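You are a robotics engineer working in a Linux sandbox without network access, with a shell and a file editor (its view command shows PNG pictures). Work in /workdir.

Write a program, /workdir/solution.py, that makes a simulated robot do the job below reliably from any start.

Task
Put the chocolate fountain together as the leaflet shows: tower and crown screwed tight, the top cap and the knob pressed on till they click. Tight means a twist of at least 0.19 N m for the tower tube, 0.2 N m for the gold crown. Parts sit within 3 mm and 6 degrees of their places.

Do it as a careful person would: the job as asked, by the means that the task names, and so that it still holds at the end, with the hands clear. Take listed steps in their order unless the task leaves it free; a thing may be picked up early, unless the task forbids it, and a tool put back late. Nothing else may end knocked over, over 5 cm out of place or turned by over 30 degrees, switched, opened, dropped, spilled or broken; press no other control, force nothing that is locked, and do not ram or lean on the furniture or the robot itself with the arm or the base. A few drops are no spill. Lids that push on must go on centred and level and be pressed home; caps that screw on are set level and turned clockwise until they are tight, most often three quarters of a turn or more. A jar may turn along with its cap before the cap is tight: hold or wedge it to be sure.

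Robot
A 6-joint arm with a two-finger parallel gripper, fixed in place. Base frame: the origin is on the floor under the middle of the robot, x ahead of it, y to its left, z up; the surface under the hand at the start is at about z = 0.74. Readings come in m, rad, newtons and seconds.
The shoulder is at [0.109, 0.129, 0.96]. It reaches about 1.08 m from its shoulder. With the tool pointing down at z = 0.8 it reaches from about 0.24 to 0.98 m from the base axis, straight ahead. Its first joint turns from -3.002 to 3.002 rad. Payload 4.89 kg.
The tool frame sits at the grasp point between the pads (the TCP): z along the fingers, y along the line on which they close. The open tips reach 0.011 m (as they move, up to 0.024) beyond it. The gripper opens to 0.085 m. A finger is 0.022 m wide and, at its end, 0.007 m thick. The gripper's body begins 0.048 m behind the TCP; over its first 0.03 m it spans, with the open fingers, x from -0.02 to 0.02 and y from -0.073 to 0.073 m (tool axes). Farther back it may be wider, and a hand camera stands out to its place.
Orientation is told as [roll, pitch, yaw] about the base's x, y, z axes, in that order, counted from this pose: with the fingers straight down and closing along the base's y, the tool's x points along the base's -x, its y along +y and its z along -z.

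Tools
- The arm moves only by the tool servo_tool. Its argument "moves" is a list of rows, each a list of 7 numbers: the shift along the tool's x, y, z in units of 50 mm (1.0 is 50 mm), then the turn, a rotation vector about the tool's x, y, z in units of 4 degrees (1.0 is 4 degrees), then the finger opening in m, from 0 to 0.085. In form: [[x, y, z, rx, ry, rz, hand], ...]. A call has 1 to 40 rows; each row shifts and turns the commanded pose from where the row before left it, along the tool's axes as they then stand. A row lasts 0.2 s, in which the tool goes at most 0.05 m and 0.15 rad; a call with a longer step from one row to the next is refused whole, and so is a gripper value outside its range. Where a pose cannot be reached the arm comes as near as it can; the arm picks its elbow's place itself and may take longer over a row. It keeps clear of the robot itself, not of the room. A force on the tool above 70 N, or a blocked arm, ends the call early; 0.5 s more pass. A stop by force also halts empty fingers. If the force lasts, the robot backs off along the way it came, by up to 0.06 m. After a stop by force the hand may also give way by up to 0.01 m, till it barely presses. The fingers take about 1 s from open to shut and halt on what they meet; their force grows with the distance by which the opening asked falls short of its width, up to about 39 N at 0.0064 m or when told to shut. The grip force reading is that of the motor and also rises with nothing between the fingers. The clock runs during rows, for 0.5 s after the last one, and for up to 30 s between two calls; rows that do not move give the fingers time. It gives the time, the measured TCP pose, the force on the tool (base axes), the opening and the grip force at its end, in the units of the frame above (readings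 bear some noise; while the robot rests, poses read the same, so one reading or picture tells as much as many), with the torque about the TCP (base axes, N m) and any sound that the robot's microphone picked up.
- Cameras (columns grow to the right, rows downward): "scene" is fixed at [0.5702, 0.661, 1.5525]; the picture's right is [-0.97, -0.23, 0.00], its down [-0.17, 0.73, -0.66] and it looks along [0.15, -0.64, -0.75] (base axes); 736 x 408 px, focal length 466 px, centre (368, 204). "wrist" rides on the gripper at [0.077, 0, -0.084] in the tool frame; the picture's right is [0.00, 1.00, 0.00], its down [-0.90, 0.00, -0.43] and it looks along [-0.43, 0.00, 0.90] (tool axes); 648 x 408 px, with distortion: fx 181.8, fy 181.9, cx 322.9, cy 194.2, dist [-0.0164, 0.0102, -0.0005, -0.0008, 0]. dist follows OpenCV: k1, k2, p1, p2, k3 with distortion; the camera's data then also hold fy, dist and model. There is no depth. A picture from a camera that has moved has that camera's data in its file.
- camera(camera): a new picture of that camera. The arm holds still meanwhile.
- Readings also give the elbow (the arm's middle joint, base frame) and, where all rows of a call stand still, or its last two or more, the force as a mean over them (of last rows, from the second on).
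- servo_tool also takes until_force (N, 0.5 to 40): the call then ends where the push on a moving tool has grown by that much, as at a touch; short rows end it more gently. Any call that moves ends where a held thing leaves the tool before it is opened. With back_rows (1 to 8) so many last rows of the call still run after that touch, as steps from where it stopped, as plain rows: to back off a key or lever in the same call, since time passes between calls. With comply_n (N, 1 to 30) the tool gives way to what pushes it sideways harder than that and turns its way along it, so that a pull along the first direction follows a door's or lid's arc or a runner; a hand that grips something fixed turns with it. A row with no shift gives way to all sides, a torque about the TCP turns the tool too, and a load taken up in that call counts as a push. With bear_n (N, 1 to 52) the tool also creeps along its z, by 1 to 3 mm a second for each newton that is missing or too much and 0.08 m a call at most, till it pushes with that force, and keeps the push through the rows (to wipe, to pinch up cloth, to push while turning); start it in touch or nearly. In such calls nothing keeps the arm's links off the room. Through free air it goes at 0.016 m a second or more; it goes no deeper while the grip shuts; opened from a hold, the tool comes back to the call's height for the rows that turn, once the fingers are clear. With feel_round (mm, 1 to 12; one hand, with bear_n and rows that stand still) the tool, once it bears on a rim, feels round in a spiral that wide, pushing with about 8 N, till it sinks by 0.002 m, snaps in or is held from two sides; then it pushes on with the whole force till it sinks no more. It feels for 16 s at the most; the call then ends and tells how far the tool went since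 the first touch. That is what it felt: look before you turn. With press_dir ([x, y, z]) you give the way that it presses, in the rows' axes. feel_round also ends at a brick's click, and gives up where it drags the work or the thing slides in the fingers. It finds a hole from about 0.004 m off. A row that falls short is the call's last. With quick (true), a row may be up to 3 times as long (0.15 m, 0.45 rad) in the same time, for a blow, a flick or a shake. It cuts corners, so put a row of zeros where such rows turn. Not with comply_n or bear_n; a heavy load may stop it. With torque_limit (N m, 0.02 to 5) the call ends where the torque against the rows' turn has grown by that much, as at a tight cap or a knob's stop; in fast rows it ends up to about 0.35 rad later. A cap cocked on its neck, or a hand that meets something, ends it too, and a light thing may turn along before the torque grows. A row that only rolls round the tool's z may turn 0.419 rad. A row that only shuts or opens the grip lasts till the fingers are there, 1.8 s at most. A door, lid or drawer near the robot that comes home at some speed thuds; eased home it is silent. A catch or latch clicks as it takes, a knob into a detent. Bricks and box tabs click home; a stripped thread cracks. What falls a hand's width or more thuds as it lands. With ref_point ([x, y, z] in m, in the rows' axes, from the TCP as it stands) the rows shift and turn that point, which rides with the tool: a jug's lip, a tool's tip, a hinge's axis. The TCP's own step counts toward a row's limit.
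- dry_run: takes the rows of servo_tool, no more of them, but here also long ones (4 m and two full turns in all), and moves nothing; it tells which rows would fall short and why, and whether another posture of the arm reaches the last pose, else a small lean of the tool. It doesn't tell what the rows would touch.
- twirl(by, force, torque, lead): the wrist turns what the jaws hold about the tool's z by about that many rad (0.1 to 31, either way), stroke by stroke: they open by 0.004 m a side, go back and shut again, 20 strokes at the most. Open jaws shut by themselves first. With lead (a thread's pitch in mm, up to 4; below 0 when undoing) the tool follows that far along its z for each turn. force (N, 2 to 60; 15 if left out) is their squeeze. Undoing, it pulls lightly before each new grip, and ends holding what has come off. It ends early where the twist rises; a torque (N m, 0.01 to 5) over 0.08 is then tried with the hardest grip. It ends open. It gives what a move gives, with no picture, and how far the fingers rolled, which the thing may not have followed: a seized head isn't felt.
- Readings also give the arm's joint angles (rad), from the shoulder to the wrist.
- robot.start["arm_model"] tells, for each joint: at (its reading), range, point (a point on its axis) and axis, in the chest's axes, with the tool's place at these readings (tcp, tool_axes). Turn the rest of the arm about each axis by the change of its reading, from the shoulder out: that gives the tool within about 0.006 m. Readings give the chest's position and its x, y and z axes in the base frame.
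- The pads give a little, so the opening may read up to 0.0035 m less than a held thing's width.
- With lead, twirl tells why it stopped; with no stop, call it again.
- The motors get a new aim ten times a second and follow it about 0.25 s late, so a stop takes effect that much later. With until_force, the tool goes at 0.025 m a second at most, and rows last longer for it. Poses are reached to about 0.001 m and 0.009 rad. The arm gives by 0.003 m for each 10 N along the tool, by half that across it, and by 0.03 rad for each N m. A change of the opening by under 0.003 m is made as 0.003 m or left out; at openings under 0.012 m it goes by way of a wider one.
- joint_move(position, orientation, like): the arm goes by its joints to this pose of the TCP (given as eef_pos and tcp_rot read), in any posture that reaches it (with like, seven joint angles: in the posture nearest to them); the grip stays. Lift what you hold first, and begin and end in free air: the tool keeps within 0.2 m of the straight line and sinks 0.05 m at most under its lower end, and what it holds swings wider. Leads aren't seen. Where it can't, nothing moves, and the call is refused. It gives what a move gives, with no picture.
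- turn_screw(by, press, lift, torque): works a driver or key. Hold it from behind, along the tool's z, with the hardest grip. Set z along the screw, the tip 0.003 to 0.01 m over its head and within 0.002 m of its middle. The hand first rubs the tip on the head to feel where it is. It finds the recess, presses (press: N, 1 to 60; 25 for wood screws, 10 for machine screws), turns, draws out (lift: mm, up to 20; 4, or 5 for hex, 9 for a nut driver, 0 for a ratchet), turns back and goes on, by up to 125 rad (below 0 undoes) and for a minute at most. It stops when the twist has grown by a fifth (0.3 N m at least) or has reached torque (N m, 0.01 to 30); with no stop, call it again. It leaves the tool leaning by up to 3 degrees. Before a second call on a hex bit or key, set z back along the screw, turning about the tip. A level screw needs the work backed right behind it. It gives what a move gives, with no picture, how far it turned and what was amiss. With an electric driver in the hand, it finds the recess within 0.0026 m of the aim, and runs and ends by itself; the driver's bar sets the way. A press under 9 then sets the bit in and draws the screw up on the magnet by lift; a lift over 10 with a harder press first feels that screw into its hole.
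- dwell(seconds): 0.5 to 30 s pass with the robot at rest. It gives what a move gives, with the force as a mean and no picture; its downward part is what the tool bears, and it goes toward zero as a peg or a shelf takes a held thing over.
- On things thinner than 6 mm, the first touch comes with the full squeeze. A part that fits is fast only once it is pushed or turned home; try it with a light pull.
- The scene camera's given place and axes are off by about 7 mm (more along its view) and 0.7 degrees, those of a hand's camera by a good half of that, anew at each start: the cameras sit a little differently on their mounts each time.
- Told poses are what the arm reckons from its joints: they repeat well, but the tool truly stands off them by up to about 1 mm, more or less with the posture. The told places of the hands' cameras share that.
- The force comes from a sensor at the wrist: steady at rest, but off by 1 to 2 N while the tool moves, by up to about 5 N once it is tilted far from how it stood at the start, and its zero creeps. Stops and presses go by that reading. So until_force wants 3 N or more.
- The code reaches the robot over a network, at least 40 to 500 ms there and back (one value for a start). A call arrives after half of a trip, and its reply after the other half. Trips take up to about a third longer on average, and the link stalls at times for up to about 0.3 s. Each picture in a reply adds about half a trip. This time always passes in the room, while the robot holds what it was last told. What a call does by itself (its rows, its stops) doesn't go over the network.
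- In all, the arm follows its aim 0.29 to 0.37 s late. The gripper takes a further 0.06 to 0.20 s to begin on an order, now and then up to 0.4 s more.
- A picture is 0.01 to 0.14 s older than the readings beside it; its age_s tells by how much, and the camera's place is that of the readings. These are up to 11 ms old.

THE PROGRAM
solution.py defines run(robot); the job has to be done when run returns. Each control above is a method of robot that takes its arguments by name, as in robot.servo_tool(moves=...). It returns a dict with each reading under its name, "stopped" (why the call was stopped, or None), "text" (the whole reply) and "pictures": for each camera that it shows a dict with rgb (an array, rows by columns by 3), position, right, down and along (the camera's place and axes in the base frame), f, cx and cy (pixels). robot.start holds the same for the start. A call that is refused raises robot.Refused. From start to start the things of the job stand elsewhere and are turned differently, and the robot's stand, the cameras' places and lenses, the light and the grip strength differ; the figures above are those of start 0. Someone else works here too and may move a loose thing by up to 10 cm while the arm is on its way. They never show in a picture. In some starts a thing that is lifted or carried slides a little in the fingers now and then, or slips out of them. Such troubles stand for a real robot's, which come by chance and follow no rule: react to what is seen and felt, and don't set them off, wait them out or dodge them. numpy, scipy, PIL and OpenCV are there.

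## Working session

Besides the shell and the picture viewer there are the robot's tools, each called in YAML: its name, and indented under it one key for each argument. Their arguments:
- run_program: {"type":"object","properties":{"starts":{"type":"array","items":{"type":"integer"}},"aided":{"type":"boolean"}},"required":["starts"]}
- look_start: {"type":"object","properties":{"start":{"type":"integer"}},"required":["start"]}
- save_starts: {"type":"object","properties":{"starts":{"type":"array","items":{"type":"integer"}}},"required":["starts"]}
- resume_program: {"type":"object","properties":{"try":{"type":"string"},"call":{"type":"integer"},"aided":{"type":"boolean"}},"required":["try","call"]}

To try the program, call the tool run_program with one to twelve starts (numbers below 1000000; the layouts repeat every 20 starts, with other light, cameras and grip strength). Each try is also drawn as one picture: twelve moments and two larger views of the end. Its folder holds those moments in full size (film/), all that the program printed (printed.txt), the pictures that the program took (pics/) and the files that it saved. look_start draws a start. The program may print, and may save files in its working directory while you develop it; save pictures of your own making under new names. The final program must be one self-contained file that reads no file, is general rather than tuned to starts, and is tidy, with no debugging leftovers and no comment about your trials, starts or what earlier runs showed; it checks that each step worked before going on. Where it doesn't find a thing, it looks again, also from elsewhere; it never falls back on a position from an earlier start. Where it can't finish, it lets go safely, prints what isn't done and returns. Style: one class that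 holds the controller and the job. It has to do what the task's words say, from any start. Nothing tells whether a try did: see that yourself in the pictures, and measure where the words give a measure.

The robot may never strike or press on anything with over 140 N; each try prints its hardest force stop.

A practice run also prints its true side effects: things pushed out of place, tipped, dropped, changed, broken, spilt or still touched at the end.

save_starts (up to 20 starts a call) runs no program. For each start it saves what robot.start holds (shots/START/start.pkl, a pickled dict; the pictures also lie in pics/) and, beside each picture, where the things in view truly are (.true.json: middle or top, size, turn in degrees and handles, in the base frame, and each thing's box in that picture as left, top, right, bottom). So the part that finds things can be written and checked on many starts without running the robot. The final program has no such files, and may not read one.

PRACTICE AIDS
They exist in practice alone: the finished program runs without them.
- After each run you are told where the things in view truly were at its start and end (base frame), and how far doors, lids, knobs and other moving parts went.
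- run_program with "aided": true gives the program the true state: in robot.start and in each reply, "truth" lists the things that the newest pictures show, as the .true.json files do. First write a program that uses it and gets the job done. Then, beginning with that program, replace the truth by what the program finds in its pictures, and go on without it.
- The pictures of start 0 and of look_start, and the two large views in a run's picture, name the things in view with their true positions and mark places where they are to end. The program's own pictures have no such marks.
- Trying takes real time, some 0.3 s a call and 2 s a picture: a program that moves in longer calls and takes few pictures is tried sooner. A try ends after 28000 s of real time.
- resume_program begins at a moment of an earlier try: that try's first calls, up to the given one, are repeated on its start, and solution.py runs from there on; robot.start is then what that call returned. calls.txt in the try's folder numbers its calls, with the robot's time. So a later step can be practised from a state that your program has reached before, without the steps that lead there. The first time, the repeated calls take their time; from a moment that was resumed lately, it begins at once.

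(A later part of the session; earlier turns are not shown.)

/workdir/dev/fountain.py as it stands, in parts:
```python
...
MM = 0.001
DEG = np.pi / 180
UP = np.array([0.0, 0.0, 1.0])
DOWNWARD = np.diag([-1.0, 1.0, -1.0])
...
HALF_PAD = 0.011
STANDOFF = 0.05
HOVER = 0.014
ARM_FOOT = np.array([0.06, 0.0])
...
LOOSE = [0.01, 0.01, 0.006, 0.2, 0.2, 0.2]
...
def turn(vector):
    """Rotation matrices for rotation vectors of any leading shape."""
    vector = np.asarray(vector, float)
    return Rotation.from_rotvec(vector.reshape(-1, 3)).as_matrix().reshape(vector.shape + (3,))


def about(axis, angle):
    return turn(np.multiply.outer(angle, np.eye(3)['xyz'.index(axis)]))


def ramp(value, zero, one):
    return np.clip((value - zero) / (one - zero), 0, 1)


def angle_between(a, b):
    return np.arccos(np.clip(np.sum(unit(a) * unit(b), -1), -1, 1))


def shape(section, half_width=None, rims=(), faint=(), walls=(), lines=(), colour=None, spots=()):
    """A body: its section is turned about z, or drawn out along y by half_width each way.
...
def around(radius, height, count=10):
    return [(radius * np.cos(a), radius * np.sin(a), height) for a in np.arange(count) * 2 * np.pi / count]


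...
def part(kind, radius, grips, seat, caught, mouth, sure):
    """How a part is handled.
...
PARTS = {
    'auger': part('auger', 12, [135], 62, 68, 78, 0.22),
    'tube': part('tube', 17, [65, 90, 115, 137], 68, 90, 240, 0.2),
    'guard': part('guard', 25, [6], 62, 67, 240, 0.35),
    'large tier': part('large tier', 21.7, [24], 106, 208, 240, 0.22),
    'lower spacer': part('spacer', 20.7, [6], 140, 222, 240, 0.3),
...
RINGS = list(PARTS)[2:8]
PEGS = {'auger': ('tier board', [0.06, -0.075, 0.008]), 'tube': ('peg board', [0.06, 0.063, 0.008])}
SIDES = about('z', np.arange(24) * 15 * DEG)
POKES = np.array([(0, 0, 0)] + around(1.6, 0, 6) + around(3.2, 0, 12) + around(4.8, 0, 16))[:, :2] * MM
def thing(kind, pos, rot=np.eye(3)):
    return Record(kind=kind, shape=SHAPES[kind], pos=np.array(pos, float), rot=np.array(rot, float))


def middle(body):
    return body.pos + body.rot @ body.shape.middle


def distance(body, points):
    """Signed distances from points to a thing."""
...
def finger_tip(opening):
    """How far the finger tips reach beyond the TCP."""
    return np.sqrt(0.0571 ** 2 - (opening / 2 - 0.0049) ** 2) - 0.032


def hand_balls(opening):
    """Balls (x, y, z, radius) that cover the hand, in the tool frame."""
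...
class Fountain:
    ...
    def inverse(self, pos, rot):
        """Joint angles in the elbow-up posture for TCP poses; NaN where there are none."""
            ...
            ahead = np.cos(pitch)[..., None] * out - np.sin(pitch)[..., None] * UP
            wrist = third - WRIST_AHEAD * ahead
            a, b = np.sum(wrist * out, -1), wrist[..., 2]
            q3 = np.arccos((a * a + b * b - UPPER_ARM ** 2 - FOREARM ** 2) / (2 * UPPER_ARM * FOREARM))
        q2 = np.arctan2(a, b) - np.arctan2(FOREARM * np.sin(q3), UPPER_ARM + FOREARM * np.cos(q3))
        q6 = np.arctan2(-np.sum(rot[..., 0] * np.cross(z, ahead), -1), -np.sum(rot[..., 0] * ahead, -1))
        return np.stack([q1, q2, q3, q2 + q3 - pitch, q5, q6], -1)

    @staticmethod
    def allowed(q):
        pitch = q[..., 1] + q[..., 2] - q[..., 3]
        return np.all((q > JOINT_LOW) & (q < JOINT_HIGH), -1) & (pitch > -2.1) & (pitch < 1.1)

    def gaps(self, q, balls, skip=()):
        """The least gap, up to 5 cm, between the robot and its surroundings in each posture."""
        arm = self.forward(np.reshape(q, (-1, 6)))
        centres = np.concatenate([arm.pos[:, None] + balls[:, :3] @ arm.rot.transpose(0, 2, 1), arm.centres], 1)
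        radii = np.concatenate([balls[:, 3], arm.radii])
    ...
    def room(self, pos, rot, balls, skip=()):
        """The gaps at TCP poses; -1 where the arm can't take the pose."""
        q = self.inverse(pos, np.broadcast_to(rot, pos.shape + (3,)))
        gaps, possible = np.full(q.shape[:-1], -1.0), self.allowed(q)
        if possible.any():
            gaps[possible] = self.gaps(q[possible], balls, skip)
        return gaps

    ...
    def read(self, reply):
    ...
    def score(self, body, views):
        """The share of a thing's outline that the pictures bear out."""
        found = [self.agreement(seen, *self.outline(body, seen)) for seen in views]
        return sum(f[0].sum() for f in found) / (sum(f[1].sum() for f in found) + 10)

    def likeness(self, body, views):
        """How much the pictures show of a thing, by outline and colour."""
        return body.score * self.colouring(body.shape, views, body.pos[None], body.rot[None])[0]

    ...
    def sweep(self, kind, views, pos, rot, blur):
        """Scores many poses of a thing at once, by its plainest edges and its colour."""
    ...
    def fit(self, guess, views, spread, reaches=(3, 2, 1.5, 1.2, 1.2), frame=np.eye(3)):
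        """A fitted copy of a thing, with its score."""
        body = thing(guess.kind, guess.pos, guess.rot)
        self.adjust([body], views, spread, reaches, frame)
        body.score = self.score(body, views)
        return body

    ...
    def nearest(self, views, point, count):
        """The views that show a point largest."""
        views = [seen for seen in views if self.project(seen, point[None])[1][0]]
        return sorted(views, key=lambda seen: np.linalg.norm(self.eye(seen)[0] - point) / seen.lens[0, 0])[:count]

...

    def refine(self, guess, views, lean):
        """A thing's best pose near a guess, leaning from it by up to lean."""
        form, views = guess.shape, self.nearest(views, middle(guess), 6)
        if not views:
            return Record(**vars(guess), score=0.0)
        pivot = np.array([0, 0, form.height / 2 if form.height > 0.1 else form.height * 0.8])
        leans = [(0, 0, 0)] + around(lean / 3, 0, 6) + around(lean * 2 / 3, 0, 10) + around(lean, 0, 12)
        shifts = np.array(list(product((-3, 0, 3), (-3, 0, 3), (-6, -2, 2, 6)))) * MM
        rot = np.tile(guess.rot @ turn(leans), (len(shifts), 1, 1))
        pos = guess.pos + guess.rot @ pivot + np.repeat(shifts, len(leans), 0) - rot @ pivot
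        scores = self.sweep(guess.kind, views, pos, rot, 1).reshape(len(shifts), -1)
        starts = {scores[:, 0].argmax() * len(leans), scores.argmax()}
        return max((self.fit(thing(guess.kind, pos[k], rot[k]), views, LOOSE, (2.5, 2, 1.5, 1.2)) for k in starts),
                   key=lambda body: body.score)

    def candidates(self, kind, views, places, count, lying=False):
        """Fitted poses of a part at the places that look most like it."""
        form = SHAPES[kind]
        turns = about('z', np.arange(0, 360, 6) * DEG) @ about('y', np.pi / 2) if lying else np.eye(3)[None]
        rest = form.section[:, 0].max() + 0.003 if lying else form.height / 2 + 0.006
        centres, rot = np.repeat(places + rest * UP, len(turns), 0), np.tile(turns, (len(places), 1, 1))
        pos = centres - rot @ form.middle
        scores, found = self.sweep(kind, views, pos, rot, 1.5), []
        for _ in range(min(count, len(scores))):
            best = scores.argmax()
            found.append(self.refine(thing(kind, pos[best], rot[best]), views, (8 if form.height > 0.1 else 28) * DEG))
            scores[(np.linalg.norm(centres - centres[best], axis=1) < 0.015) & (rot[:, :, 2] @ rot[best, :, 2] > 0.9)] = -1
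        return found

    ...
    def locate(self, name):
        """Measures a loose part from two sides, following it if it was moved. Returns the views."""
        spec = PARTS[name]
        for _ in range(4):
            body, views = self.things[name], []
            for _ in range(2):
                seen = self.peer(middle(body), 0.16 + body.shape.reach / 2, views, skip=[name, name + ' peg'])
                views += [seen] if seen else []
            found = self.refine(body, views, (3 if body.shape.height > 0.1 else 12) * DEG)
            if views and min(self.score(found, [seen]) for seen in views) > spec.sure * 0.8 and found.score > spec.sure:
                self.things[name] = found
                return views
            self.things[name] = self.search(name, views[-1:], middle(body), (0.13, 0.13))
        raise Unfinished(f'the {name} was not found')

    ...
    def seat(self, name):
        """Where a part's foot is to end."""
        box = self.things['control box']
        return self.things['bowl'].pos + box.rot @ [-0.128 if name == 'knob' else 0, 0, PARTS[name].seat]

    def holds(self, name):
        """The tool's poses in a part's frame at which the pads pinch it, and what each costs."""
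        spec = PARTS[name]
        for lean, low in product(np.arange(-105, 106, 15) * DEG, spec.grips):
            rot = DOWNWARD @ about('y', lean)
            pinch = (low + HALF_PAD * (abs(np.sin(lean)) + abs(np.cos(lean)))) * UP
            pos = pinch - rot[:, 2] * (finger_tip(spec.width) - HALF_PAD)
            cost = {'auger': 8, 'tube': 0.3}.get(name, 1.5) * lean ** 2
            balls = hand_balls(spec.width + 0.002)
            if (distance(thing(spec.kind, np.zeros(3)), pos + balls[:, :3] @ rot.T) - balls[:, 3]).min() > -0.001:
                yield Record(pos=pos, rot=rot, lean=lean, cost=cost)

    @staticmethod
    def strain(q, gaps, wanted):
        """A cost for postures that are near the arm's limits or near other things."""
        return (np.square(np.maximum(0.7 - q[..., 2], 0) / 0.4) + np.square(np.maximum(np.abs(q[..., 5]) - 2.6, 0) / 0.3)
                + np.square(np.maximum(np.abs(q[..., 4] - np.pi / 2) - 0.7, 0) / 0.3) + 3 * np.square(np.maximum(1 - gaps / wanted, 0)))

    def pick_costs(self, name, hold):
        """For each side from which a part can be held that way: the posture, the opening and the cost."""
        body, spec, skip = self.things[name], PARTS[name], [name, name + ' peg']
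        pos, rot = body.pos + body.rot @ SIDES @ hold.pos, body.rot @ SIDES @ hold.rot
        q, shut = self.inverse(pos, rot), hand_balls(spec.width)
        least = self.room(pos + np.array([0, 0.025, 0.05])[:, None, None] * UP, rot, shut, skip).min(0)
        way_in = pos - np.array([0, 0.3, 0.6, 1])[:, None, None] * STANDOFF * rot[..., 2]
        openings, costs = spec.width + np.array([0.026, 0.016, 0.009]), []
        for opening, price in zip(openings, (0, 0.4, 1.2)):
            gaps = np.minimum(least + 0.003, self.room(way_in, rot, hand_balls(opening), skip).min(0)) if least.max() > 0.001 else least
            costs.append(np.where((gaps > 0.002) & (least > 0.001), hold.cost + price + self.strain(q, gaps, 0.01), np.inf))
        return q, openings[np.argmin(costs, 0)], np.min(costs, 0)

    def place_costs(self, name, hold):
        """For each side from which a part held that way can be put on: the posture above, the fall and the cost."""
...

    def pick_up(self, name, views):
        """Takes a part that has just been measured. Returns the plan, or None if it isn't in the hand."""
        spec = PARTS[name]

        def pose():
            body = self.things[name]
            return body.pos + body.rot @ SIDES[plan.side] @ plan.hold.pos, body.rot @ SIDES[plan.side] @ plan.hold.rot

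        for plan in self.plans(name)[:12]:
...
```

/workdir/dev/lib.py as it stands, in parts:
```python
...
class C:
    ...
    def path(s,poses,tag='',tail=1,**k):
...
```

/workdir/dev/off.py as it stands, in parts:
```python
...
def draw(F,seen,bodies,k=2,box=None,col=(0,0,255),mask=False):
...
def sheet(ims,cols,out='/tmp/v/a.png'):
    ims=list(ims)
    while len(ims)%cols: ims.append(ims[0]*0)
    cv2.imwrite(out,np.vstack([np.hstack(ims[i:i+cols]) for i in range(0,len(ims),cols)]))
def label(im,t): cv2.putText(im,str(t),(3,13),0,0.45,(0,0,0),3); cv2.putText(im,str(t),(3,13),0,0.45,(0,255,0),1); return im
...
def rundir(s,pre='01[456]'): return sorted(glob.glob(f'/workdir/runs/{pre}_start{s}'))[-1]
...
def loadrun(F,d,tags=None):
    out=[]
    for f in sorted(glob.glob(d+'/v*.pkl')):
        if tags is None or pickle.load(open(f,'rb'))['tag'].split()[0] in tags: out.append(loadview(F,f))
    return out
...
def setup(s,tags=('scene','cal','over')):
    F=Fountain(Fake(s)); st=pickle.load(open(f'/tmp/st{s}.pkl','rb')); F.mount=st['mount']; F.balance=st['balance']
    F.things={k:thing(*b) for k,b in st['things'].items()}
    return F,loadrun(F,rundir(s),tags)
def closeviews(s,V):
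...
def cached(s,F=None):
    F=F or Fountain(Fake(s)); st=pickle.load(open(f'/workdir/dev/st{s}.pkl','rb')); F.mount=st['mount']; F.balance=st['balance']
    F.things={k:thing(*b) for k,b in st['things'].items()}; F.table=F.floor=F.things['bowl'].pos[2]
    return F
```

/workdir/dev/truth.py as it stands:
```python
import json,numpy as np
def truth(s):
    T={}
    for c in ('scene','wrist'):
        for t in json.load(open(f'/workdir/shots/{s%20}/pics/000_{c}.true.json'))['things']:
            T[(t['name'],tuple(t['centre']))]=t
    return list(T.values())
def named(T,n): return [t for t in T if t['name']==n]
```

View /tmp/v/a.png

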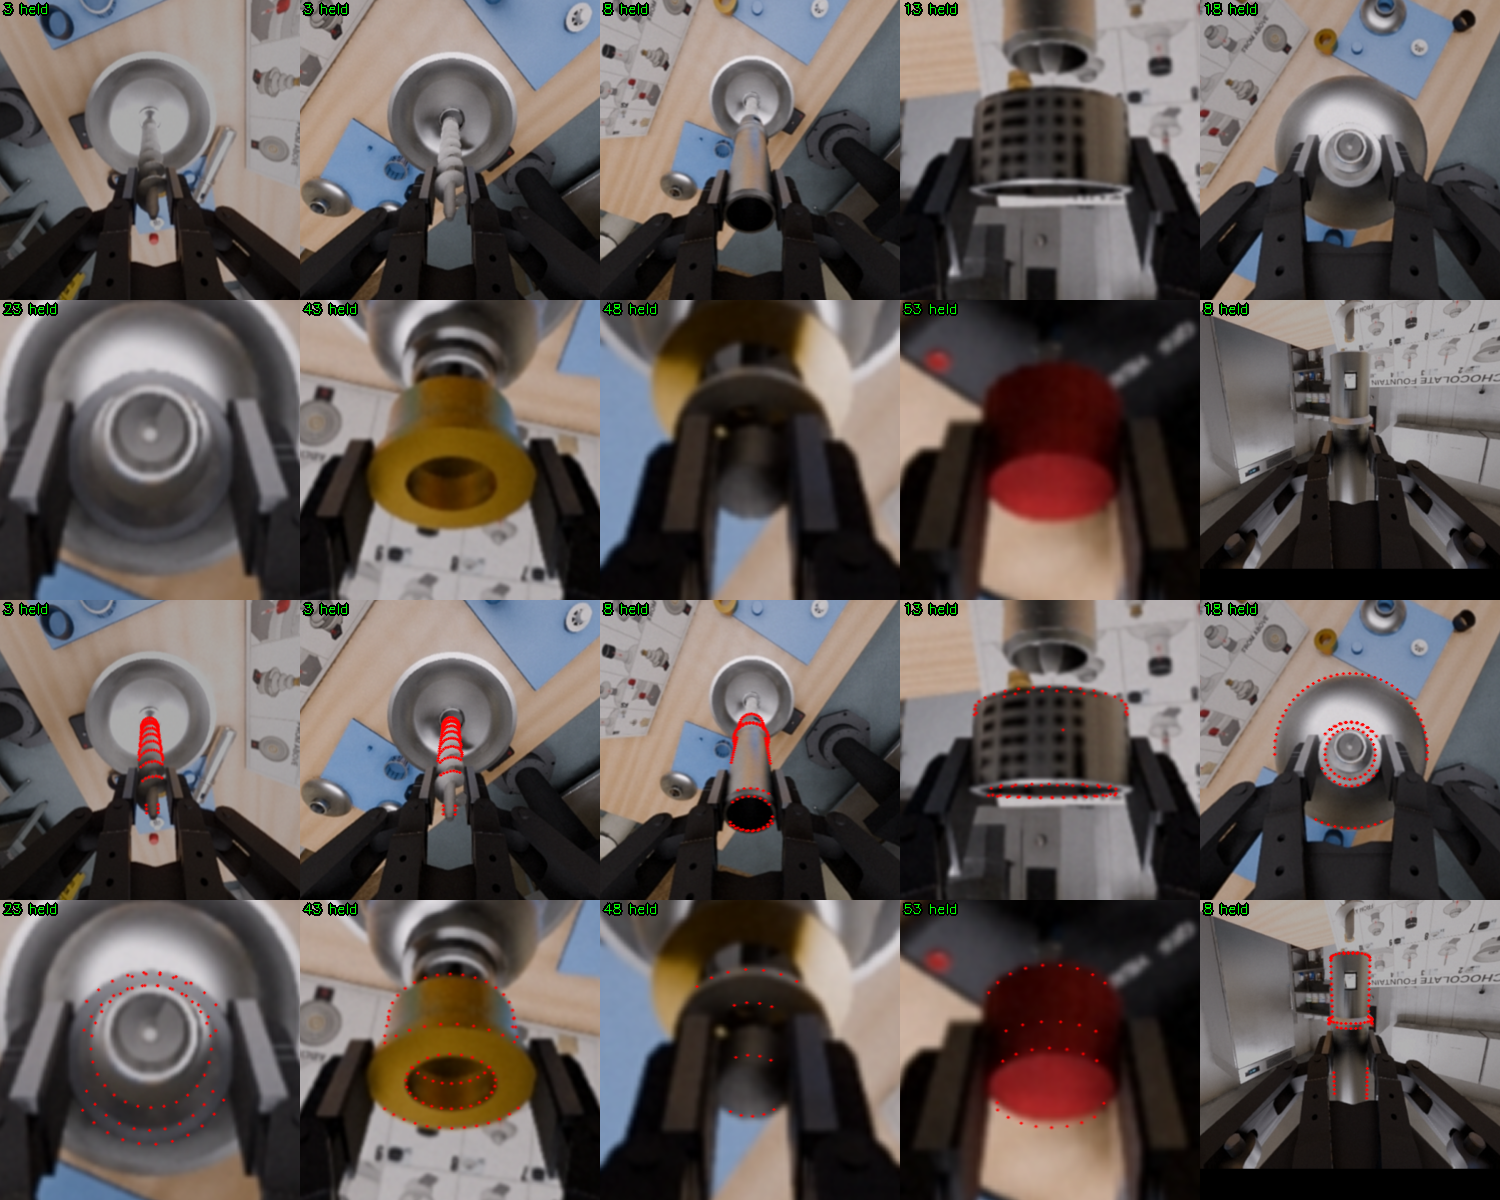

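```bash
cd /workdir && cat > /tmp/t15.py <<'E'
import sys; sys.path.insert(0,'/workdir/dev')
from off import *
ims=[]
for s in (2,11,15,19,7):
    F=cached(s); F.things['auger']=thing('auger',F.seat('auger')); b=F.things['tube']; T=named(truth(s),'tower tube')[0]
    print(s,'ends',b.pos.round(3),(b.pos+0.172*b.rot[:,2]).round(3),'r',np.hypot(*(b.pos[:2]-ARM_FOOT)).round(3),np.hypot(*((b.pos+0.172*b.rot[:,2])[:2]-ARM_FOOT)).round(3),T['centre'])
    out=''
    for h in F.holds('tube'):
        q,o,c=F.pick_costs('tube',h); q2,f,c2=F.place_costs('tube',h)
        pos,rot=b.pos+b.rot@SIDES@h.pos,b.rot@SIDES@h.rot; g=F.room(pos,rot,hand_balls(0.043),['tube','tube peg'])
        if g.max()>-0.5: out+=' [%d %.0f: gap %.0f pick %d place %d]'%(round(h.lean/DEG),1e3*(h.pos[2]+h.rot[2,2]*0.0124),g.max()*1e3,np.isfinite(c).sum(),np.isfinite(c2).sum())
    print(out)
    F2,V=setup(s,('scene',)); ims.append(label(draw(F2,V[0],[b],1),s))
sheet(ims,2)
E
python3 /tmp/t15.py
```

```text
2 ends [ 0.901 -0.466  0.762] [ 0.899 -0.294  0.762] r 0.962 0.889 [0.899, -0.378, 0.765]
 [-105 78: gap -5 pick 0 place 0] [-105 103: gap -3 pick 0 place 0] [-105 128: gap 2 pick 1 place 0] [-105 150: gap -10 pick 0 place 0] [-90 76: gap -4 pick 0 place 0] [-90 101: gap 4 pick 0 place 0] [-90 126: gap -6 pick 0 place 0] [-90 148: gap -11 pick 0 place 5] [-75 79: gap -12 pick 0 place 6] [-75 104: gap -23 pick 0 place 6] [-75 129: gap -23 pick 0 place 6] [-75 151: gap -24 pick 0 place 6] [-60 80: gap -30 pick 0 place 14] [-60 105: gap -20 pick 0 place 14] [-60 130: gap -20 pick 0 place 13] [-60 152: gap -19 pick 0 place 13] [-45 81: gap -22 pick 0 place 14] [-45 106: gap -30 pick 0 place 14] [-45 131: gap -32 pick 0 place 14] [-45 153: gap -33 pick 0 place 13] [-30 80: gap -38 pick 0 place 16] [-30 105: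 gap -21 pick 0 place 15] [-30 130: gap -15 pick 0 place 14] [-30 152: gap -13 pick 0 place 14] [-15 129: gap -78 pick 0 place 16] [-15 151: gap -77 pick 0 place 15] [15 129: gap -78 pick 0 place 15] [15 151: gap -77 pick 0 place 14] [30 80: gap -38 pick 0 place 15] [30 105: gap -21 pick 0 place 14] [30 130: gap -16 pick 0 place 13] [30 152: gap -16 pick 0 place 13] [45 81: gap -22 pick 0 place 13] [45 106: gap -30 pick 0 place 13] [45 131: gap -32 pick 0 place 13] [45 153: gap -33 pick 0 place 12] [60 80: gap -30 pick 0 place 12] [60 105: gap -20 pick 0 place 12] [60 130: gap -20 pick 0 place 11] [60 152: gap -19 pick 0 place 11] [75 79: gap -16 pick 0 place 3] [75 104: gap -23 pick 0 place 3] [75 129: gap -23 pick 0 place 3] [75 151: gap -24 pick 0 place 3] [90 76: gap -4 pick 0 place 0] [90 101: gap 4 pick 0 place 0] [90 126: gap -6 pick 0 place 0] [90 148: gap -11 pick 0 place 0] [105 78: gap -5 pick 0 place 0] [105 103: gap -3 pick 0 place 0] [105 128: gap 2 pick 1 place 0] [105 150: gap -10 pick 0 place 0]
11 ends [ 0.65  -0.198  0.762] [ 0.628 -0.027  0.757] r 0.622 0.569 [0.639, -0.113, 0.76]
 [-105 78: gap -0 pick 0 place 0] [-105 103: gap -2 pick 0 place 0] [-105 128: gap -3 pick 0 place 0] [-105 150: gap -5 pick 0 place 0] [-90 76: gap 1 pick 0 place 0] [-90 101: gap -1 pick 0 place 0] [-90 126: gap -2 pick 0 place 0] [-90 148: gap -4 pick 0 place 1] [-75 79: gap -1 pick 0 place 2] [-75 104: gap -3 pick 0 place 2] [-75 129: gap -4 pick 0 place 2] [-75 151: gap -6 pick 0 place 2] [-60 80: gap -2 pick 0 place 5] [-60 105: gap -3 pick 0 place 6] [-60 130: gap -5 pick 0 place 7] [-60 152: gap -7 pick 0 place 7] [-45 81: gap -7 pick 0 place 7] [-45 106: gap -8 pick 0 place 9] [-45 131: gap -5 pick 0 place 12] [-45 153: gap -7 pick 0 place 12] [-30 80: gap -48 pick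 0 place 12] [-30 105: gap -10 pick 0 place 12] [-30 130: gap -5 pick 0 place 12] [-30 152: gap -7 pick 0 place 10] [30 80: gap -48 pick 0 place 11] [30 105: gap -23 pick 0 place 11] [30 130: gap -21 pick 0 place 11] [30 152: gap -22 pick 0 place 9] [45 81: gap -7 pick 0 place 7] [45 106: gap -8 pick 0 place 8] [45 131: gap -5 pick 0 place 11] [45 153: gap -7 pick 0 place 11] [60 80: gap -2 pick 0 place 5] [60 105: gap -3 pick 0 place 6] [60 130: gap -5 pick 0 place 7] [60 152: gap -7 pick 0 place 7] [75 79: gap -1 pick 0 place 2] [75 104: gap -3 pick 0 place 2] [75 129: gap -4 pick 0 place 2] [75 151: gap -6 pick 0 place 2] [90 76: gap 1 pick 0 place 0] [90 101: gap -1 pick 0 place 0] [90 126: gap -2 pick 0 place 0] [90 148: gap -4 pick 0 place 0] [105 78: gap -0 pick 0 place 0] [105 103: gap -2 pick 0 place 0] [105 128: gap -3 pick 0 place 0] [105 150: gap -5 pick 0 place 0]
15 ends [ 0.47  -0.788  0.773] [ 0.372 -0.928  0.756] r 0.888 0.979 [0.421, -0.857, 0.765]
 [-105 78: gap 1 pick 0 place 0] [-105 103: gap 4 pick 0 place 0] [-105 128: gap -5 pick 0 place 0] [-105 150: gap -7 pick 0 place 0] [-90 76: gap 1 pick 0 place 0] [-90 101: gap -2 pick 0 place 0] [-90 126: gap -4 pick 0 place 0] [-90 148: gap -7 pick 0 place 6] [-75 79: gap -6 pick 0 place 7] [-75 104: gap -7 pick 0 place 6] [-75 129: gap -7 pick 0 place 6] [-75 151: gap -12 pick 0 place 6] [-60 80: gap -7 pick 0 place 13] [-60 105: gap -11 pick 0 place 13] [60 80: gap -7 pick 0 place 11] [60 105: gap -11 pick 0 place 11] [75 79: gap -6 pick 0 place 4] [75 104: gap -7 pick 0 place 3] [75 129: gap -7 pick 0 place 3] [75 151: gap -12 pick 0 place 3] [90 76: gap 1 pick 0 place 0] [90 101: gap -2 pick 0 place 0] [90 126: gap -4 pick 0 place 0] [90 148: gap -7 pick 0 place 0] [105 78: gap 7 pick 1 place 0] [105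 103: gap 4 pick 0 place 0] [105 128: gap -5 pick 0 place 0] [105 150: gap -7 pick 0 place 0]
19 ends [ 0.538 -0.911  0.758] [ 0.471 -0.753  0.765] r 1.029 0.857 [0.504, -0.833, 0.764]
 [-90 126: gap -7 pick 0 place 0] [-90 148: gap -5 pick 0 place 6] [-75 129: gap -12 pick 0 place 6] [-75 151: gap -12 pick 0 place 6] [-60 80: gap -8 pick 0 place 13] [-60 105: gap -8 pick 0 place 12] [-60 130: gap -12 pick 0 place 11] [-60 152: gap -12 pick 0 place 11] [-45 81: gap -8 pick 0 place 13] [-45 106: gap -7 pick 0 place 12] [-45 131: gap -11 pick 0 place 12] [-45 153: gap -9 pick 0 place 11] [-30 80: gap -15 pick 0 place 13] [-30 105: gap -15 pick 0 place 12] [-30 130: gap -14 pick 0 place 11] [-30 152: gap -13 pick 0 place 11] [-15 129: gap -71 pick 0 place 11] [-15 151: gap -71 pick 0 place 9] [0 126: gap -140 pick 0 place 0] [0 148: gap -139 pick 0 place 0] [15 129: gap -69 pick 0 place 10] [15 151: gap -68 pick 0 place 8] [30 80: gap -15 pick 0 place 12] [30 105: gap -15 pick 0 place 11] [30 130: gap -14 pick 0 place 10] [30 152: gap -13 pick 0 place 10] [45 81: gap -6 pick 0 place 11] [45 106: gap -7 pick 0 place 10] [45 131: gap -11 pick 0 place 10] [45 153: gap -9 pick 0 place 9] [60 80: gap -6 pick 0 place 11] [60 105: gap -5 pick 0 place 10] [60 130: gap -6 pick 0 place 9] [60 152: gap -11 pick 0 place 9] [75 79: gap -5 pick 0 place 4] [75 104: gap -4 pick 0 place 3] [75 129: gap -6 pick 0 place 3] [75 151: gap -7 pick 0 place 3] [90 126: gap -1 pick 0 place 0] [90 148: gap -5 pick 0 place 0]
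7 ends [ 0.501 -0.877  0.764] [ 0.391 -0.746  0.759] r 0.982 0.816 [0.403, -0.761, 0.76]
 [-105 128: gap 1 pick 0 place 0] [-105 150: gap -2 pick 0 place 0] [-90 76: gap 4 pick 1 place 0] [-90 101: gap 7 pick 2 place 0] [-90 126: gap 2 pick 0 place 0] [-90 148: gap -4 pick 0 place 5] [-75 79: gap 2 pick 1 place 8] [-75 104: gap 1 pick 0 place 7] [-75 129: gap -5 pick 0 place 7] [-75 151: gap -6 pick 0 place 7] [-60 80: gap 0 pick 0 place 15] [-60 105: gap -3 pick 0 place 15] [-60 130: gap -7 pick 0 place 14] [-60 152: gap -10 pick 0 place 14] [-45 81: gap -1 pick 0 place 15] [-45 106: gap -9 pick 0 place 15] [-45 131: gap -9 pick 0 place 15] [-45 153: gap -12 pick 0 place 14] [-30 80: gap -38 pick 0 place 17] [-30 105: gap -38 pick 0 place 17] [-30 130: gap -33 pick 0 place 16] [-30 152: gap -27 pick 0 place 15] [-15 129: gap -93 pick 0 place 21] [-15 151: gap -94 pick 0 place 19] [0 126: gap -161 pick 0 place 23] [0 148: gap -162 pick 0 place 23] [15 129: gap -90 pick 0 place 20] [15 151: gap -91 pick 0 place 18] [30 80: gap -23 pick 0 place 16] [30 105: gap -24 pick 0 place 16] [30 130: gap -24 pick 0 place 15] [30 152: gap -25 pick 0 place 14] [45 81: gap -1 pick 0 place 14] [45 106: gap -9 pick 0 place 14] [45 131: gap -9 pick 0 place 14] [45 153: gap -12 pick 0 place 13] [60 80: gap 0 pick 0 place 13] [60 105: gap -3 pick 0 place 13] [60 130: gap -7 pick 0 place 12] [60 152: gap -10 pick 0 place 12] [75 79: gap 2 pick 1 place 5] [75 104: gap 1 pick 0 place 4] [75 129: gap -5 pick 0 place 4] [75 151: gap -6 pick 0 place 4] [90 76: gap 11 pick 1 place 0] [90 101: gap 7 pick 2 place 0] [90 126: gap 2 pick 0 place 0] [90 148: gap -4 pick 0 place 0] [105 103: gap -4 pick 0 place 0] [105 128: gap 1 pick 0 place 0] [105 150: gap -2 pick 0 place 0]
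```

View /tmp/v/a.png

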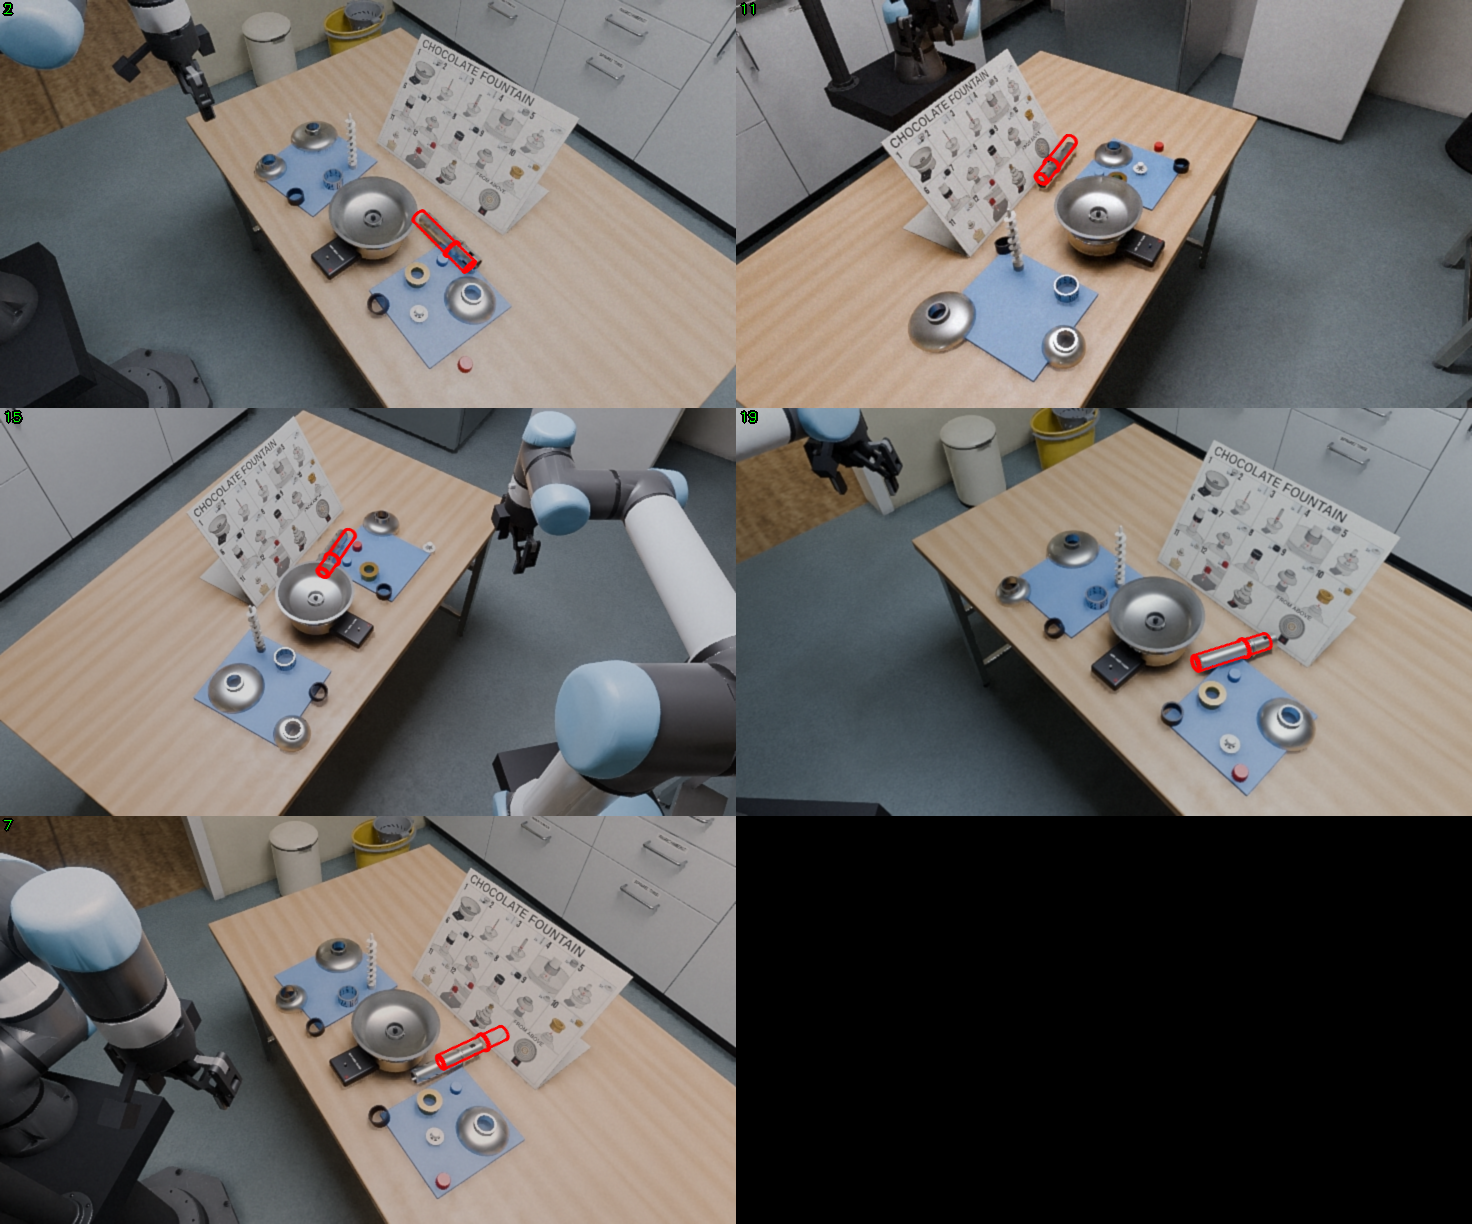

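```bash
cd /workdir && cat > dev/ed.py <<'E'
class Ed:
    def __init__(s,p='/workdir/dev/fountain.py'): s.p=p; s.s=open(p).read()
    def rep(s,a,b,c=1):
        assert s.s.count(a)>=1,a
        assert c==0 or s.s.count(a)==1,('many',a)
        s.s=s.s.replace(a,b)
    def between(s,a,b,new):
        i=s.s.index(a); j=s.s.index(b,i+1) if b else len(s.s)
        s.s=s.s[:i]+new+s.s[j:]
    def __enter__(s): return s
    def __exit__(s,t,*a):
        if t is None: open(s.p,'w').write(s.s)
E
PYTHONPATH=dev python3 - <<'E'
from ed import *
with Ed() as e:
    e.rep("SIDES = about('z', np.arange(24) * 15 * DEG)","SIDES = about('z', np.arange(48) * 7.5 * DEG)")
    e.rep("'tube': part('tube', 17, [65, 90, 115, 137],","'tube': part('tube', 17, range(65, 138, 12),")
    e.between("    def holds(self, name):","    @staticmethod\n    def strain",'''    def holds(self, name):
        """The tool's poses in a part's frame at which the pads pinch it, and what each costs."""
        spec, long = PARTS[name], PARTS[name].kind in PEGS
        body, balls = thing(spec.kind, np.zeros(3)), hand_balls(spec.width + 0.002)
        for lean, low, shallow in product(np.arange(-105, 106, 7.5) * DEG, spec.grips, (False, True)):
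            rot, corner = DOWNWARD @ about('y', lean), HALF_PAD * (abs(np.sin(lean)) + abs(np.cos(lean)))
            pinch = np.array([shallow * np.sign(lean) * (corner - 0.006), 0, low + corner])
            pos = pinch - rot[:, 2] * (finger_tip(spec.width) - HALF_PAD)
            clear = (distance(body, pos + balls[:, :3] @ rot.T) - balls[:, 3]).min() > -0.001
            if clear and not (shallow and abs(lean) < (44 if long else 74) * DEG):
                cost = {'auger': 8, 'tube': 0.3}.get(name, 1.5) * lean ** 2 + 0.6 * shallow
                yield Record(pos=pos, rot=rot, lean=lean, cost=cost)

''')
    e.between("    def pick_costs(self, name, hold):","    def pick_up(",'''    def picks(self, name):
        """All ways to take hold of a part and lift it."""
        body, spec, skip, holds = self.things[name], PARTS[name], [name, name + ' peg'], list(self.holds(name))
        turned = body.rot @ SIDES
        pos = np.concatenate([body.pos + turned @ hold.pos for hold in holds])
        rot = np.concatenate([turned @ hold.rot for hold in holds])
        left, least = np.arange(len(pos)), np.ones(len(pos))
        for lift in (0, 0.025, 0.05):
            least[left] = np.minimum(least[left], self.room(pos[left] + lift * UP, rot[left], hand_balls(spec.width), skip) + 0.002)
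            left = left[least[left] > 0.003]
        pos, rot, q = pos[left], rot[left], self.inverse(pos[left], rot[left])
        way_in = pos - np.array([0, 0.3, 0.6, 1])[:, None, None] * STANDOFF * rot[..., 2]
        openings, costs = spec.width + np.array([0.026, 0.016, 0.009]), []
        for opening, price in zip(openings, (0, 0.4, 1.2)):
            gaps = np.minimum(least[left], self.room(way_in, rot, hand_balls(opening), skip).min(0))
            costs.append(np.where(gaps > 0.002, price + self.strain(q, gaps, 0.01), np.inf))
        costs += 0.1 * np.abs(q - self.joints).sum(1)
        return [Record(hold=holds[k // len(SIDES)], side=k % len(SIDES), posture=posture, opening=openings[cost.argmin()],
                       cost=cost.min() + holds[k // len(SIDES)].cost)
                for k, posture, cost in zip(left, q, costs.T) if np.isfinite(cost.min())]

    def placings(self, name, hold):
        """For each side from which a part held that way can be put on: the posture above, the fall and the cost."""
        spec, frame = PARTS[name], self.things['control box'].rot
        rises, balls = np.linspace(spec.mouth + HOVER - spec.seat, 0, 14), hand_balls(spec.width + 0.008)
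        pos, rot = self.seat(name) + frame @ SIDES @ hold.pos, frame @ SIDES @ hold.rot
        path = pos + rises[:, None, None] * UP
        gaps = np.minimum.accumulate(self.room(path, rot, balls, [name]), 0)
        needed = 0.0015 if spec.width < 0.045 and name != 'tube' else 0.004
        lowest = np.maximum((gaps > needed).sum(0) - 1, 0)
        falls, q = rises[lowest], self.inverse(path[0], rot)
        way_out = self.room(path[lowest, np.arange(len(SIDES))] - STANDOFF * rot[..., 2], rot, balls, [name])
        cost = self.strain(q, np.minimum(gaps[0], way_out), 0.012) + np.square(falls / 0.055) + (name == 'tube') * falls / 0.008
        longest = max(spec.mouth - spec.seat - 0.03, 0) if name in RINGS else 0.06 if name == 'tube' else 0
        return q, falls, np.where((gaps[0] > needed) & (way_out > needed) & (falls <= longest), cost, np.inf)

    def plans(self, name):
        """Ways to pick a part up and put it on, cheapest first."""
        found = []
        for plan in sorted(self.picks(name), key=lambda plan: plan.cost):
            if len(found) > 20 and plan.cost > min(other.cost for other in found):
                break
            if not hasattr(plan.hold, 'placings'):
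                plan.hold.placings = self.placings(name, plan.hold)
            postures, falls, costs = plan.hold.placings
            costs = costs + 0.1 * np.nan_to_num(np.abs(postures - plan.posture).sum(1))
            if name == 'auger':
                costs[(np.arange(len(SIDES)) - plan.side) % (len(SIDES) // 4) > 0] = np.inf
            best = costs.argmin()
            if np.isfinite(costs[best]):
                plan.above, plan.fall, plan.cost = postures[best], falls[best], plan.cost + costs[best]
                found.append(plan)
        return sorted(found, key=lambda plan: plan.cost)

''')
E
python3 -c "
import sys; sys.path.insert(0,'/workdir/dev')
from fountain import *
print(DOWNWARD@about('y',0.5))"
cat > /tmp/t14.py <<'E'
import sys; sys.path.insert(0,'/workdir/dev')
from off import *
for s in map(int,sys.argv[1:]):
    F=cached(s); t=time.time(); out=''
    for n,sp in PARTS.items():
        P=F.plans(n)
        if P: p=P[0]; out+=' %s %d/%.0f/%.0f c%.1f'%(n[:3],round(p.hold.lean/DEG),(p.opening-sp.width)*1e3,p.fall*1e3,p.cost)+(' n%d'%len(P) if len(P)<20 else '')
        else: out+=' %s NONE(%d)'%(n[:3],len(F.picks(n)))
        F.things[n]=thing(sp.kind,F.seat(n)-(0.006*UP if n=='tube' else 0))
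        if n=='guard' and s!=11: break
    print(s,out,round(time.time()-t),flush=True)
E
(python3 /tmp/t14.py 0 2 4 6 7 8 9 > /tmp/o1.txt 2>&1 &  python3 /tmp/t14.py 11 12 14 15 16 17 18 19 > /tmp/o2.txt 2>&1; wait); cat /tmp/o1.txt /tmp/o2.txt
```

```text
[[-0.87758256  0.         -0.47942554]
 [ 0.          1.          0.        ]
 [ 0.47942554  0.         -0.87758256]]
0  aug 0/26/0 c0.3 tub -75/26/0 c2.1 gua -45/26/0 c1.6 4
2  aug 0/26/0 c0.2 tub -90/26/29 c7.8 gua -45/26/0 c1.6 3
4  aug 0/26/0 c0.3 tub 52/26/0 c1.7 gua -45/26/0 c1.8 4
6  aug 0/26/0 c0.3 tub -75/26/0 c1.4 gua -45/26/0 c1.6 5
7  aug 0/26/0 c0.3 tub -75/26/0 c2.5 gua -45/26/0 c1.9 4
8  aug 0/26/0 c0.3 tub 52/16/0 c2.6 gua -45/26/0 c1.6 5
9  aug 0/26/0 c0.3 tub 68/26/0 c1.6 gua -45/26/0 c1.8 5
11  aug 0/26/0 c0.3 tub -60/16/0 c3.2 gua -15/26/103 c4.3 lar -30/26/0 c0.9 low 30/26/0 c1.0 mid -7/26/0 c0.8 upp -7/26/0 c0.6 sma NONE(0) cro 7/26/0 c0.5 cap -7/26/0 c0.5 kno NONE(426) 10
12  aug 0/26/0 c0.3 tub -7/26/0 c0.3 gua -45/26/0 c1.6 5
14  aug 0/26/0 c0.3 tub 52/26/0 c1.1 gua -45/26/0 c1.5 5
15  aug 0/26/0 c0.3 tub -82/26/0 c3.1 gua -45/26/0 c2.1 2
16  aug 0/26/0 c0.3 tub -60/26/0 c1.8 gua -45/26/0 c1.7 3
17  aug 0/26/0 c0.2 tub 68/26/0 c2.0 gua -45/26/0 c1.8 4
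18  aug 0/26/0 c0.3 tub -82/26/0 c1.9 gua -45/26/0 c1.8 3
19  aug 0/26/0 c0.3 tub 75/26/0 c3.5 gua -45/26/0 c1.6 2
```

```bash
cd /workdir && PYTHONPATH=dev python3 - <<'E'
from ed import *
with Ed() as e:
    e.between("    def refine(self, guess, views, lean):","    def candidates(",'''    def afloat(self, body):
        """How far a loose part is from touching what would bear it, or how deep it is in it."""
        points = body.pos + body.shape.skin @ body.rot.T
        fixed = [self.things[name] for name in ('bowl', 'control box', 'tier board', 'peg board')]
        return abs(min(points[:, 2].min() - self.table, *(distance(other, points).min() for other in fixed)))

    def refine(self, guess, views, lean):
        """A loose part's best pose near a guess, leaning from it by up to lean."""
        form, views = guess.shape, self.nearest(views, middle(guess), 6)
        if not views:
            return Record(**vars(guess), score=0.0)
        long = form.height > 0.1
        pivot = np.array([0, 0, form.height * (0.5 if long else 0.8)])
        leans = [(0, 0, 0)] + sum((around(lean * k / 4, 0, 4 * k + 2) for k in range(1, 5)), [])
        shifts = np.array(list(product((-3, 0, 3), (-3, 0, 3), (-6, -3, 0, 3, 6)))) * MM
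        rot = np.tile(guess.rot @ turn(leans), (len(shifts), 1, 1))
        pos = guess.pos + guess.rot @ pivot + np.repeat(shifts, len(leans), 0) - rot @ pivot
        scores = self.sweep(guess.kind, views, pos, rot, 1).reshape(len(shifts), -1)
        starts = {scores[:, 0].argmax() * len(leans), *np.argsort(-scores, axis=None)[:12 if long else 1:3]}
        fits = [self.fit(thing(guess.kind, pos[k], rot[k]), views, LOOSE, (2.5, 2, 1.5, 1.2)) for k in starts]
        return max(fits, key=lambda body: body.score * (1 - 0.25 * ramp(self.afloat(body), 0.0015, 0.006)))

''')
    e.rep("(3 if body.shape.height > 0.1 else 12) * DEG)","(8 if body.shape.height > 0.1 else 16) * DEG)")
E
cat > /tmp/t16.py <<'E'
import sys; sys.path.insert(0,'/workdir/dev')
from off import *
R={}; rng=np.random.default_rng(0)
for s in map(int,sys.argv[1:]):
    F=cached(s); V=loadrun(F,rundir(s),('close',))
    for k,t,W in closeviews(s,V):
        b=min((b for b in F.things.values() if b.kind==k),key=lambda b:np.linalg.norm(middle(b)-t['centre']))
        if np.linalg.norm(middle(b)-t['centre'])>0.01: continue
        for j in range(2):
            long=b.shape.height>0.1; Rr=turn(rng.normal(0,(2 if long else 5)*DEG,3)*j)@b.rot; g=thing(k,middle(b)+rng.normal(0,0.002,3)*j-Rr@b.shape.middle,Rr)
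            t0=time.time(); f=F.refine(g,W,(8 if long else 16)*DEG); e=(middle(f)-t['centre'])*1e3; dt=angle_between(f.rot[:,2],UP)/DEG-t['tilt']
            sc=[F.score(f,[v]) for v in W]
            R.setdefault(k,[]).append((np.hypot(*e[:2]),abs(e[2]),abs(dt),f.score,min(sc),F.likeness(f,W)/f.score,time.time()-t0))
            if np.linalg.norm(e)>3 or abs(dt)>3.5: print(s,k,j,e.round(1),round(dt,1),np.round(sc,2),[v.n for v in W])
for k,r in R.items(): r=np.array(r); print('%12s'%k,'med',np.median(r,0).round(2),'max',r[:,:3].max(0).round(1),'min',r[:,3:6].min(0).round(2))
E
(python3 /tmp/t16.py 0 1 2 3 4 5 6 7 8 9 > /tmp/o1.txt 2>&1 &  python3 /tmp/t16.py 10 11 12 13 14 15 16 17 18 19 > /tmp/o2.txt 2>&1; wait); cat /tmp/o1.txt /tmp/o2.txt
```

```text
0 small tier 1 [-0.9 -0.9 -0.9] 4.4 [0.53 0.57] [32, 33]
1 spacer 1 [ 0.  -2.6 -1.8] 10.8 [0.69 0.55] [30, 31]
1 small tier 1 [-0.6 -0.8 -3.3] -1.0 [0.61 0.71] [34, 35]
2 spacer 1 [-1.   0.9  3.1] 8.0 [0.62 0.61] [26, 27]
7 guard 1 [-0.  -0.2  0.2] 4.3 [0.78 0.7 ] [28, 29]
8 guard 1 [0.9 1.5 0.6] 4.4 [0.74 0.63] [28, 29]
9 spacer 1 [-0.6  1.8  0.8] -4.8 [0.61 0.66] [14, 15]
9 knob 0 [-0.3  0.5  0.8] -5.5 [0.67 0.66] [16, 17]
9 knob 1 [-0.5  0.5  0.3] -3.6 [0.67 0.68] [16, 17]
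        knob med [0.57 0.8  0.62 0.81 0.74 1.   0.03] max [0.8 1.5 5.5] min [0.71 0.65 0.8 ]
         cap med [0.5  0.45 0.39 0.66 0.6  1.   0.02] max [1.1 1.4 1.4] min [0.6  0.53 0.99]
 middle tier med [0.47 0.59 0.25 0.75 0.69 1.   0.03] max [1.1 0.9 0.6] min [0.66 0.61 0.97]
       crown med [0.54 0.64 0.55 0.8  0.72 0.76 0.03] max [1.  1.2 1.7] min [0.76 0.69 0.25]
      spacer med [0.55 0.75 0.44 0.75 0.68 0.96 0.03] max [ 2.6  3.1 10.8] min [0.61 0.47 0.64]
        tube med [0.63 0.52 0.31 0.52 0.47 0.99 0.1 ] max [2.5 2.2 1.8] min [0.44 0.34 0.35]
       auger med [0.46 0.68 0.27 0.57 0.49 0.99 0.1 ] max [1.1 2.4 0.6] min [0.38 0.34 0.8 ]
       guard med [0.22 0.4  0.81 0.77 0.7  1.   0.03] max [1.8 1.3 4.4] min [0.71 0.63 1.  ]
  small tier med [0.42 0.57 0.41 0.74 0.7  0.87 0.04] max [1.3 3.3 4.4] min [0.57 0.51 0.62]
  large tier med [0.4  0.51 0.56 0.72 0.67 0.93 0.04] max [0.7 1.5 0.8] min [0.68 0.63 0.82]
13 tube 0 [ 0.3  1.  -0.3] 4.3 [0.65 0.49] [24, 25]
13 auger 1 [-4.2 -3.   1. ] 2.9 [0.54 0.4 ] [28, 29]
14 small tier 1 [-1.8  1.7 -0.2] 6.6 [0.63 0.5 ] [34, 35]
17 spacer 1 [0.6 0.7 2.4] 5.2 [0.56 0.59] [30, 31]
18 middle tier 1 [-0.   0.6 -7. ] -5.7 [0.54 0.58] [18, 19]
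        knob med [0.7  0.89 0.53 0.82 0.74 1.   0.03] max [1.  1.2 2. ] min [0.74 0.66 0.97]
         cap med [0.59 0.26 0.64 0.64 0.57 1.   0.02] max [1.2 1.3 2.4] min [0.6  0.54 1.  ]
 middle tier med [0.75 0.6  0.31 0.74 0.69 0.99 0.04] max [2.  7.  5.7] min [0.58 0.52 0.94]
      spacer med [0.46 0.42 0.32 0.75 0.67 0.98 0.03] max [1.7 2.4 5.2] min [0.6  0.51 0.56]
       crown med [0.83 0.6  0.72 0.81 0.75 0.75 0.03] max [1.4 1.  1.9] min [0.77 0.73 0.53]
        tube med [0.66 0.43 0.22 0.57 0.52 0.98 0.09] max [1.7 1.7 4.3] min [0.47 0.42 0.3 ]
       guard med [0.74 0.46 0.72 0.76 0.7  1.   0.03] max [1.4 0.6 1.4] min [0.65 0.61 1.  ]
       auger med [0.71 0.33 0.15 0.5  0.44 0.97 0.1 ] max [5.2 1.  2.9] min [0.44 0.34 0.63]
  small tier med [0.6  0.25 0.26 0.68 0.62 0.77 0.04] max [2.5 1.5 6.6] min [0.56 0.5  0.65]
  large tier med [0.56 0.51 0.32 0.76 0.72 0.93 0.04] max [2.  1.  3.4] min [0.63 0.58 0.89]
```

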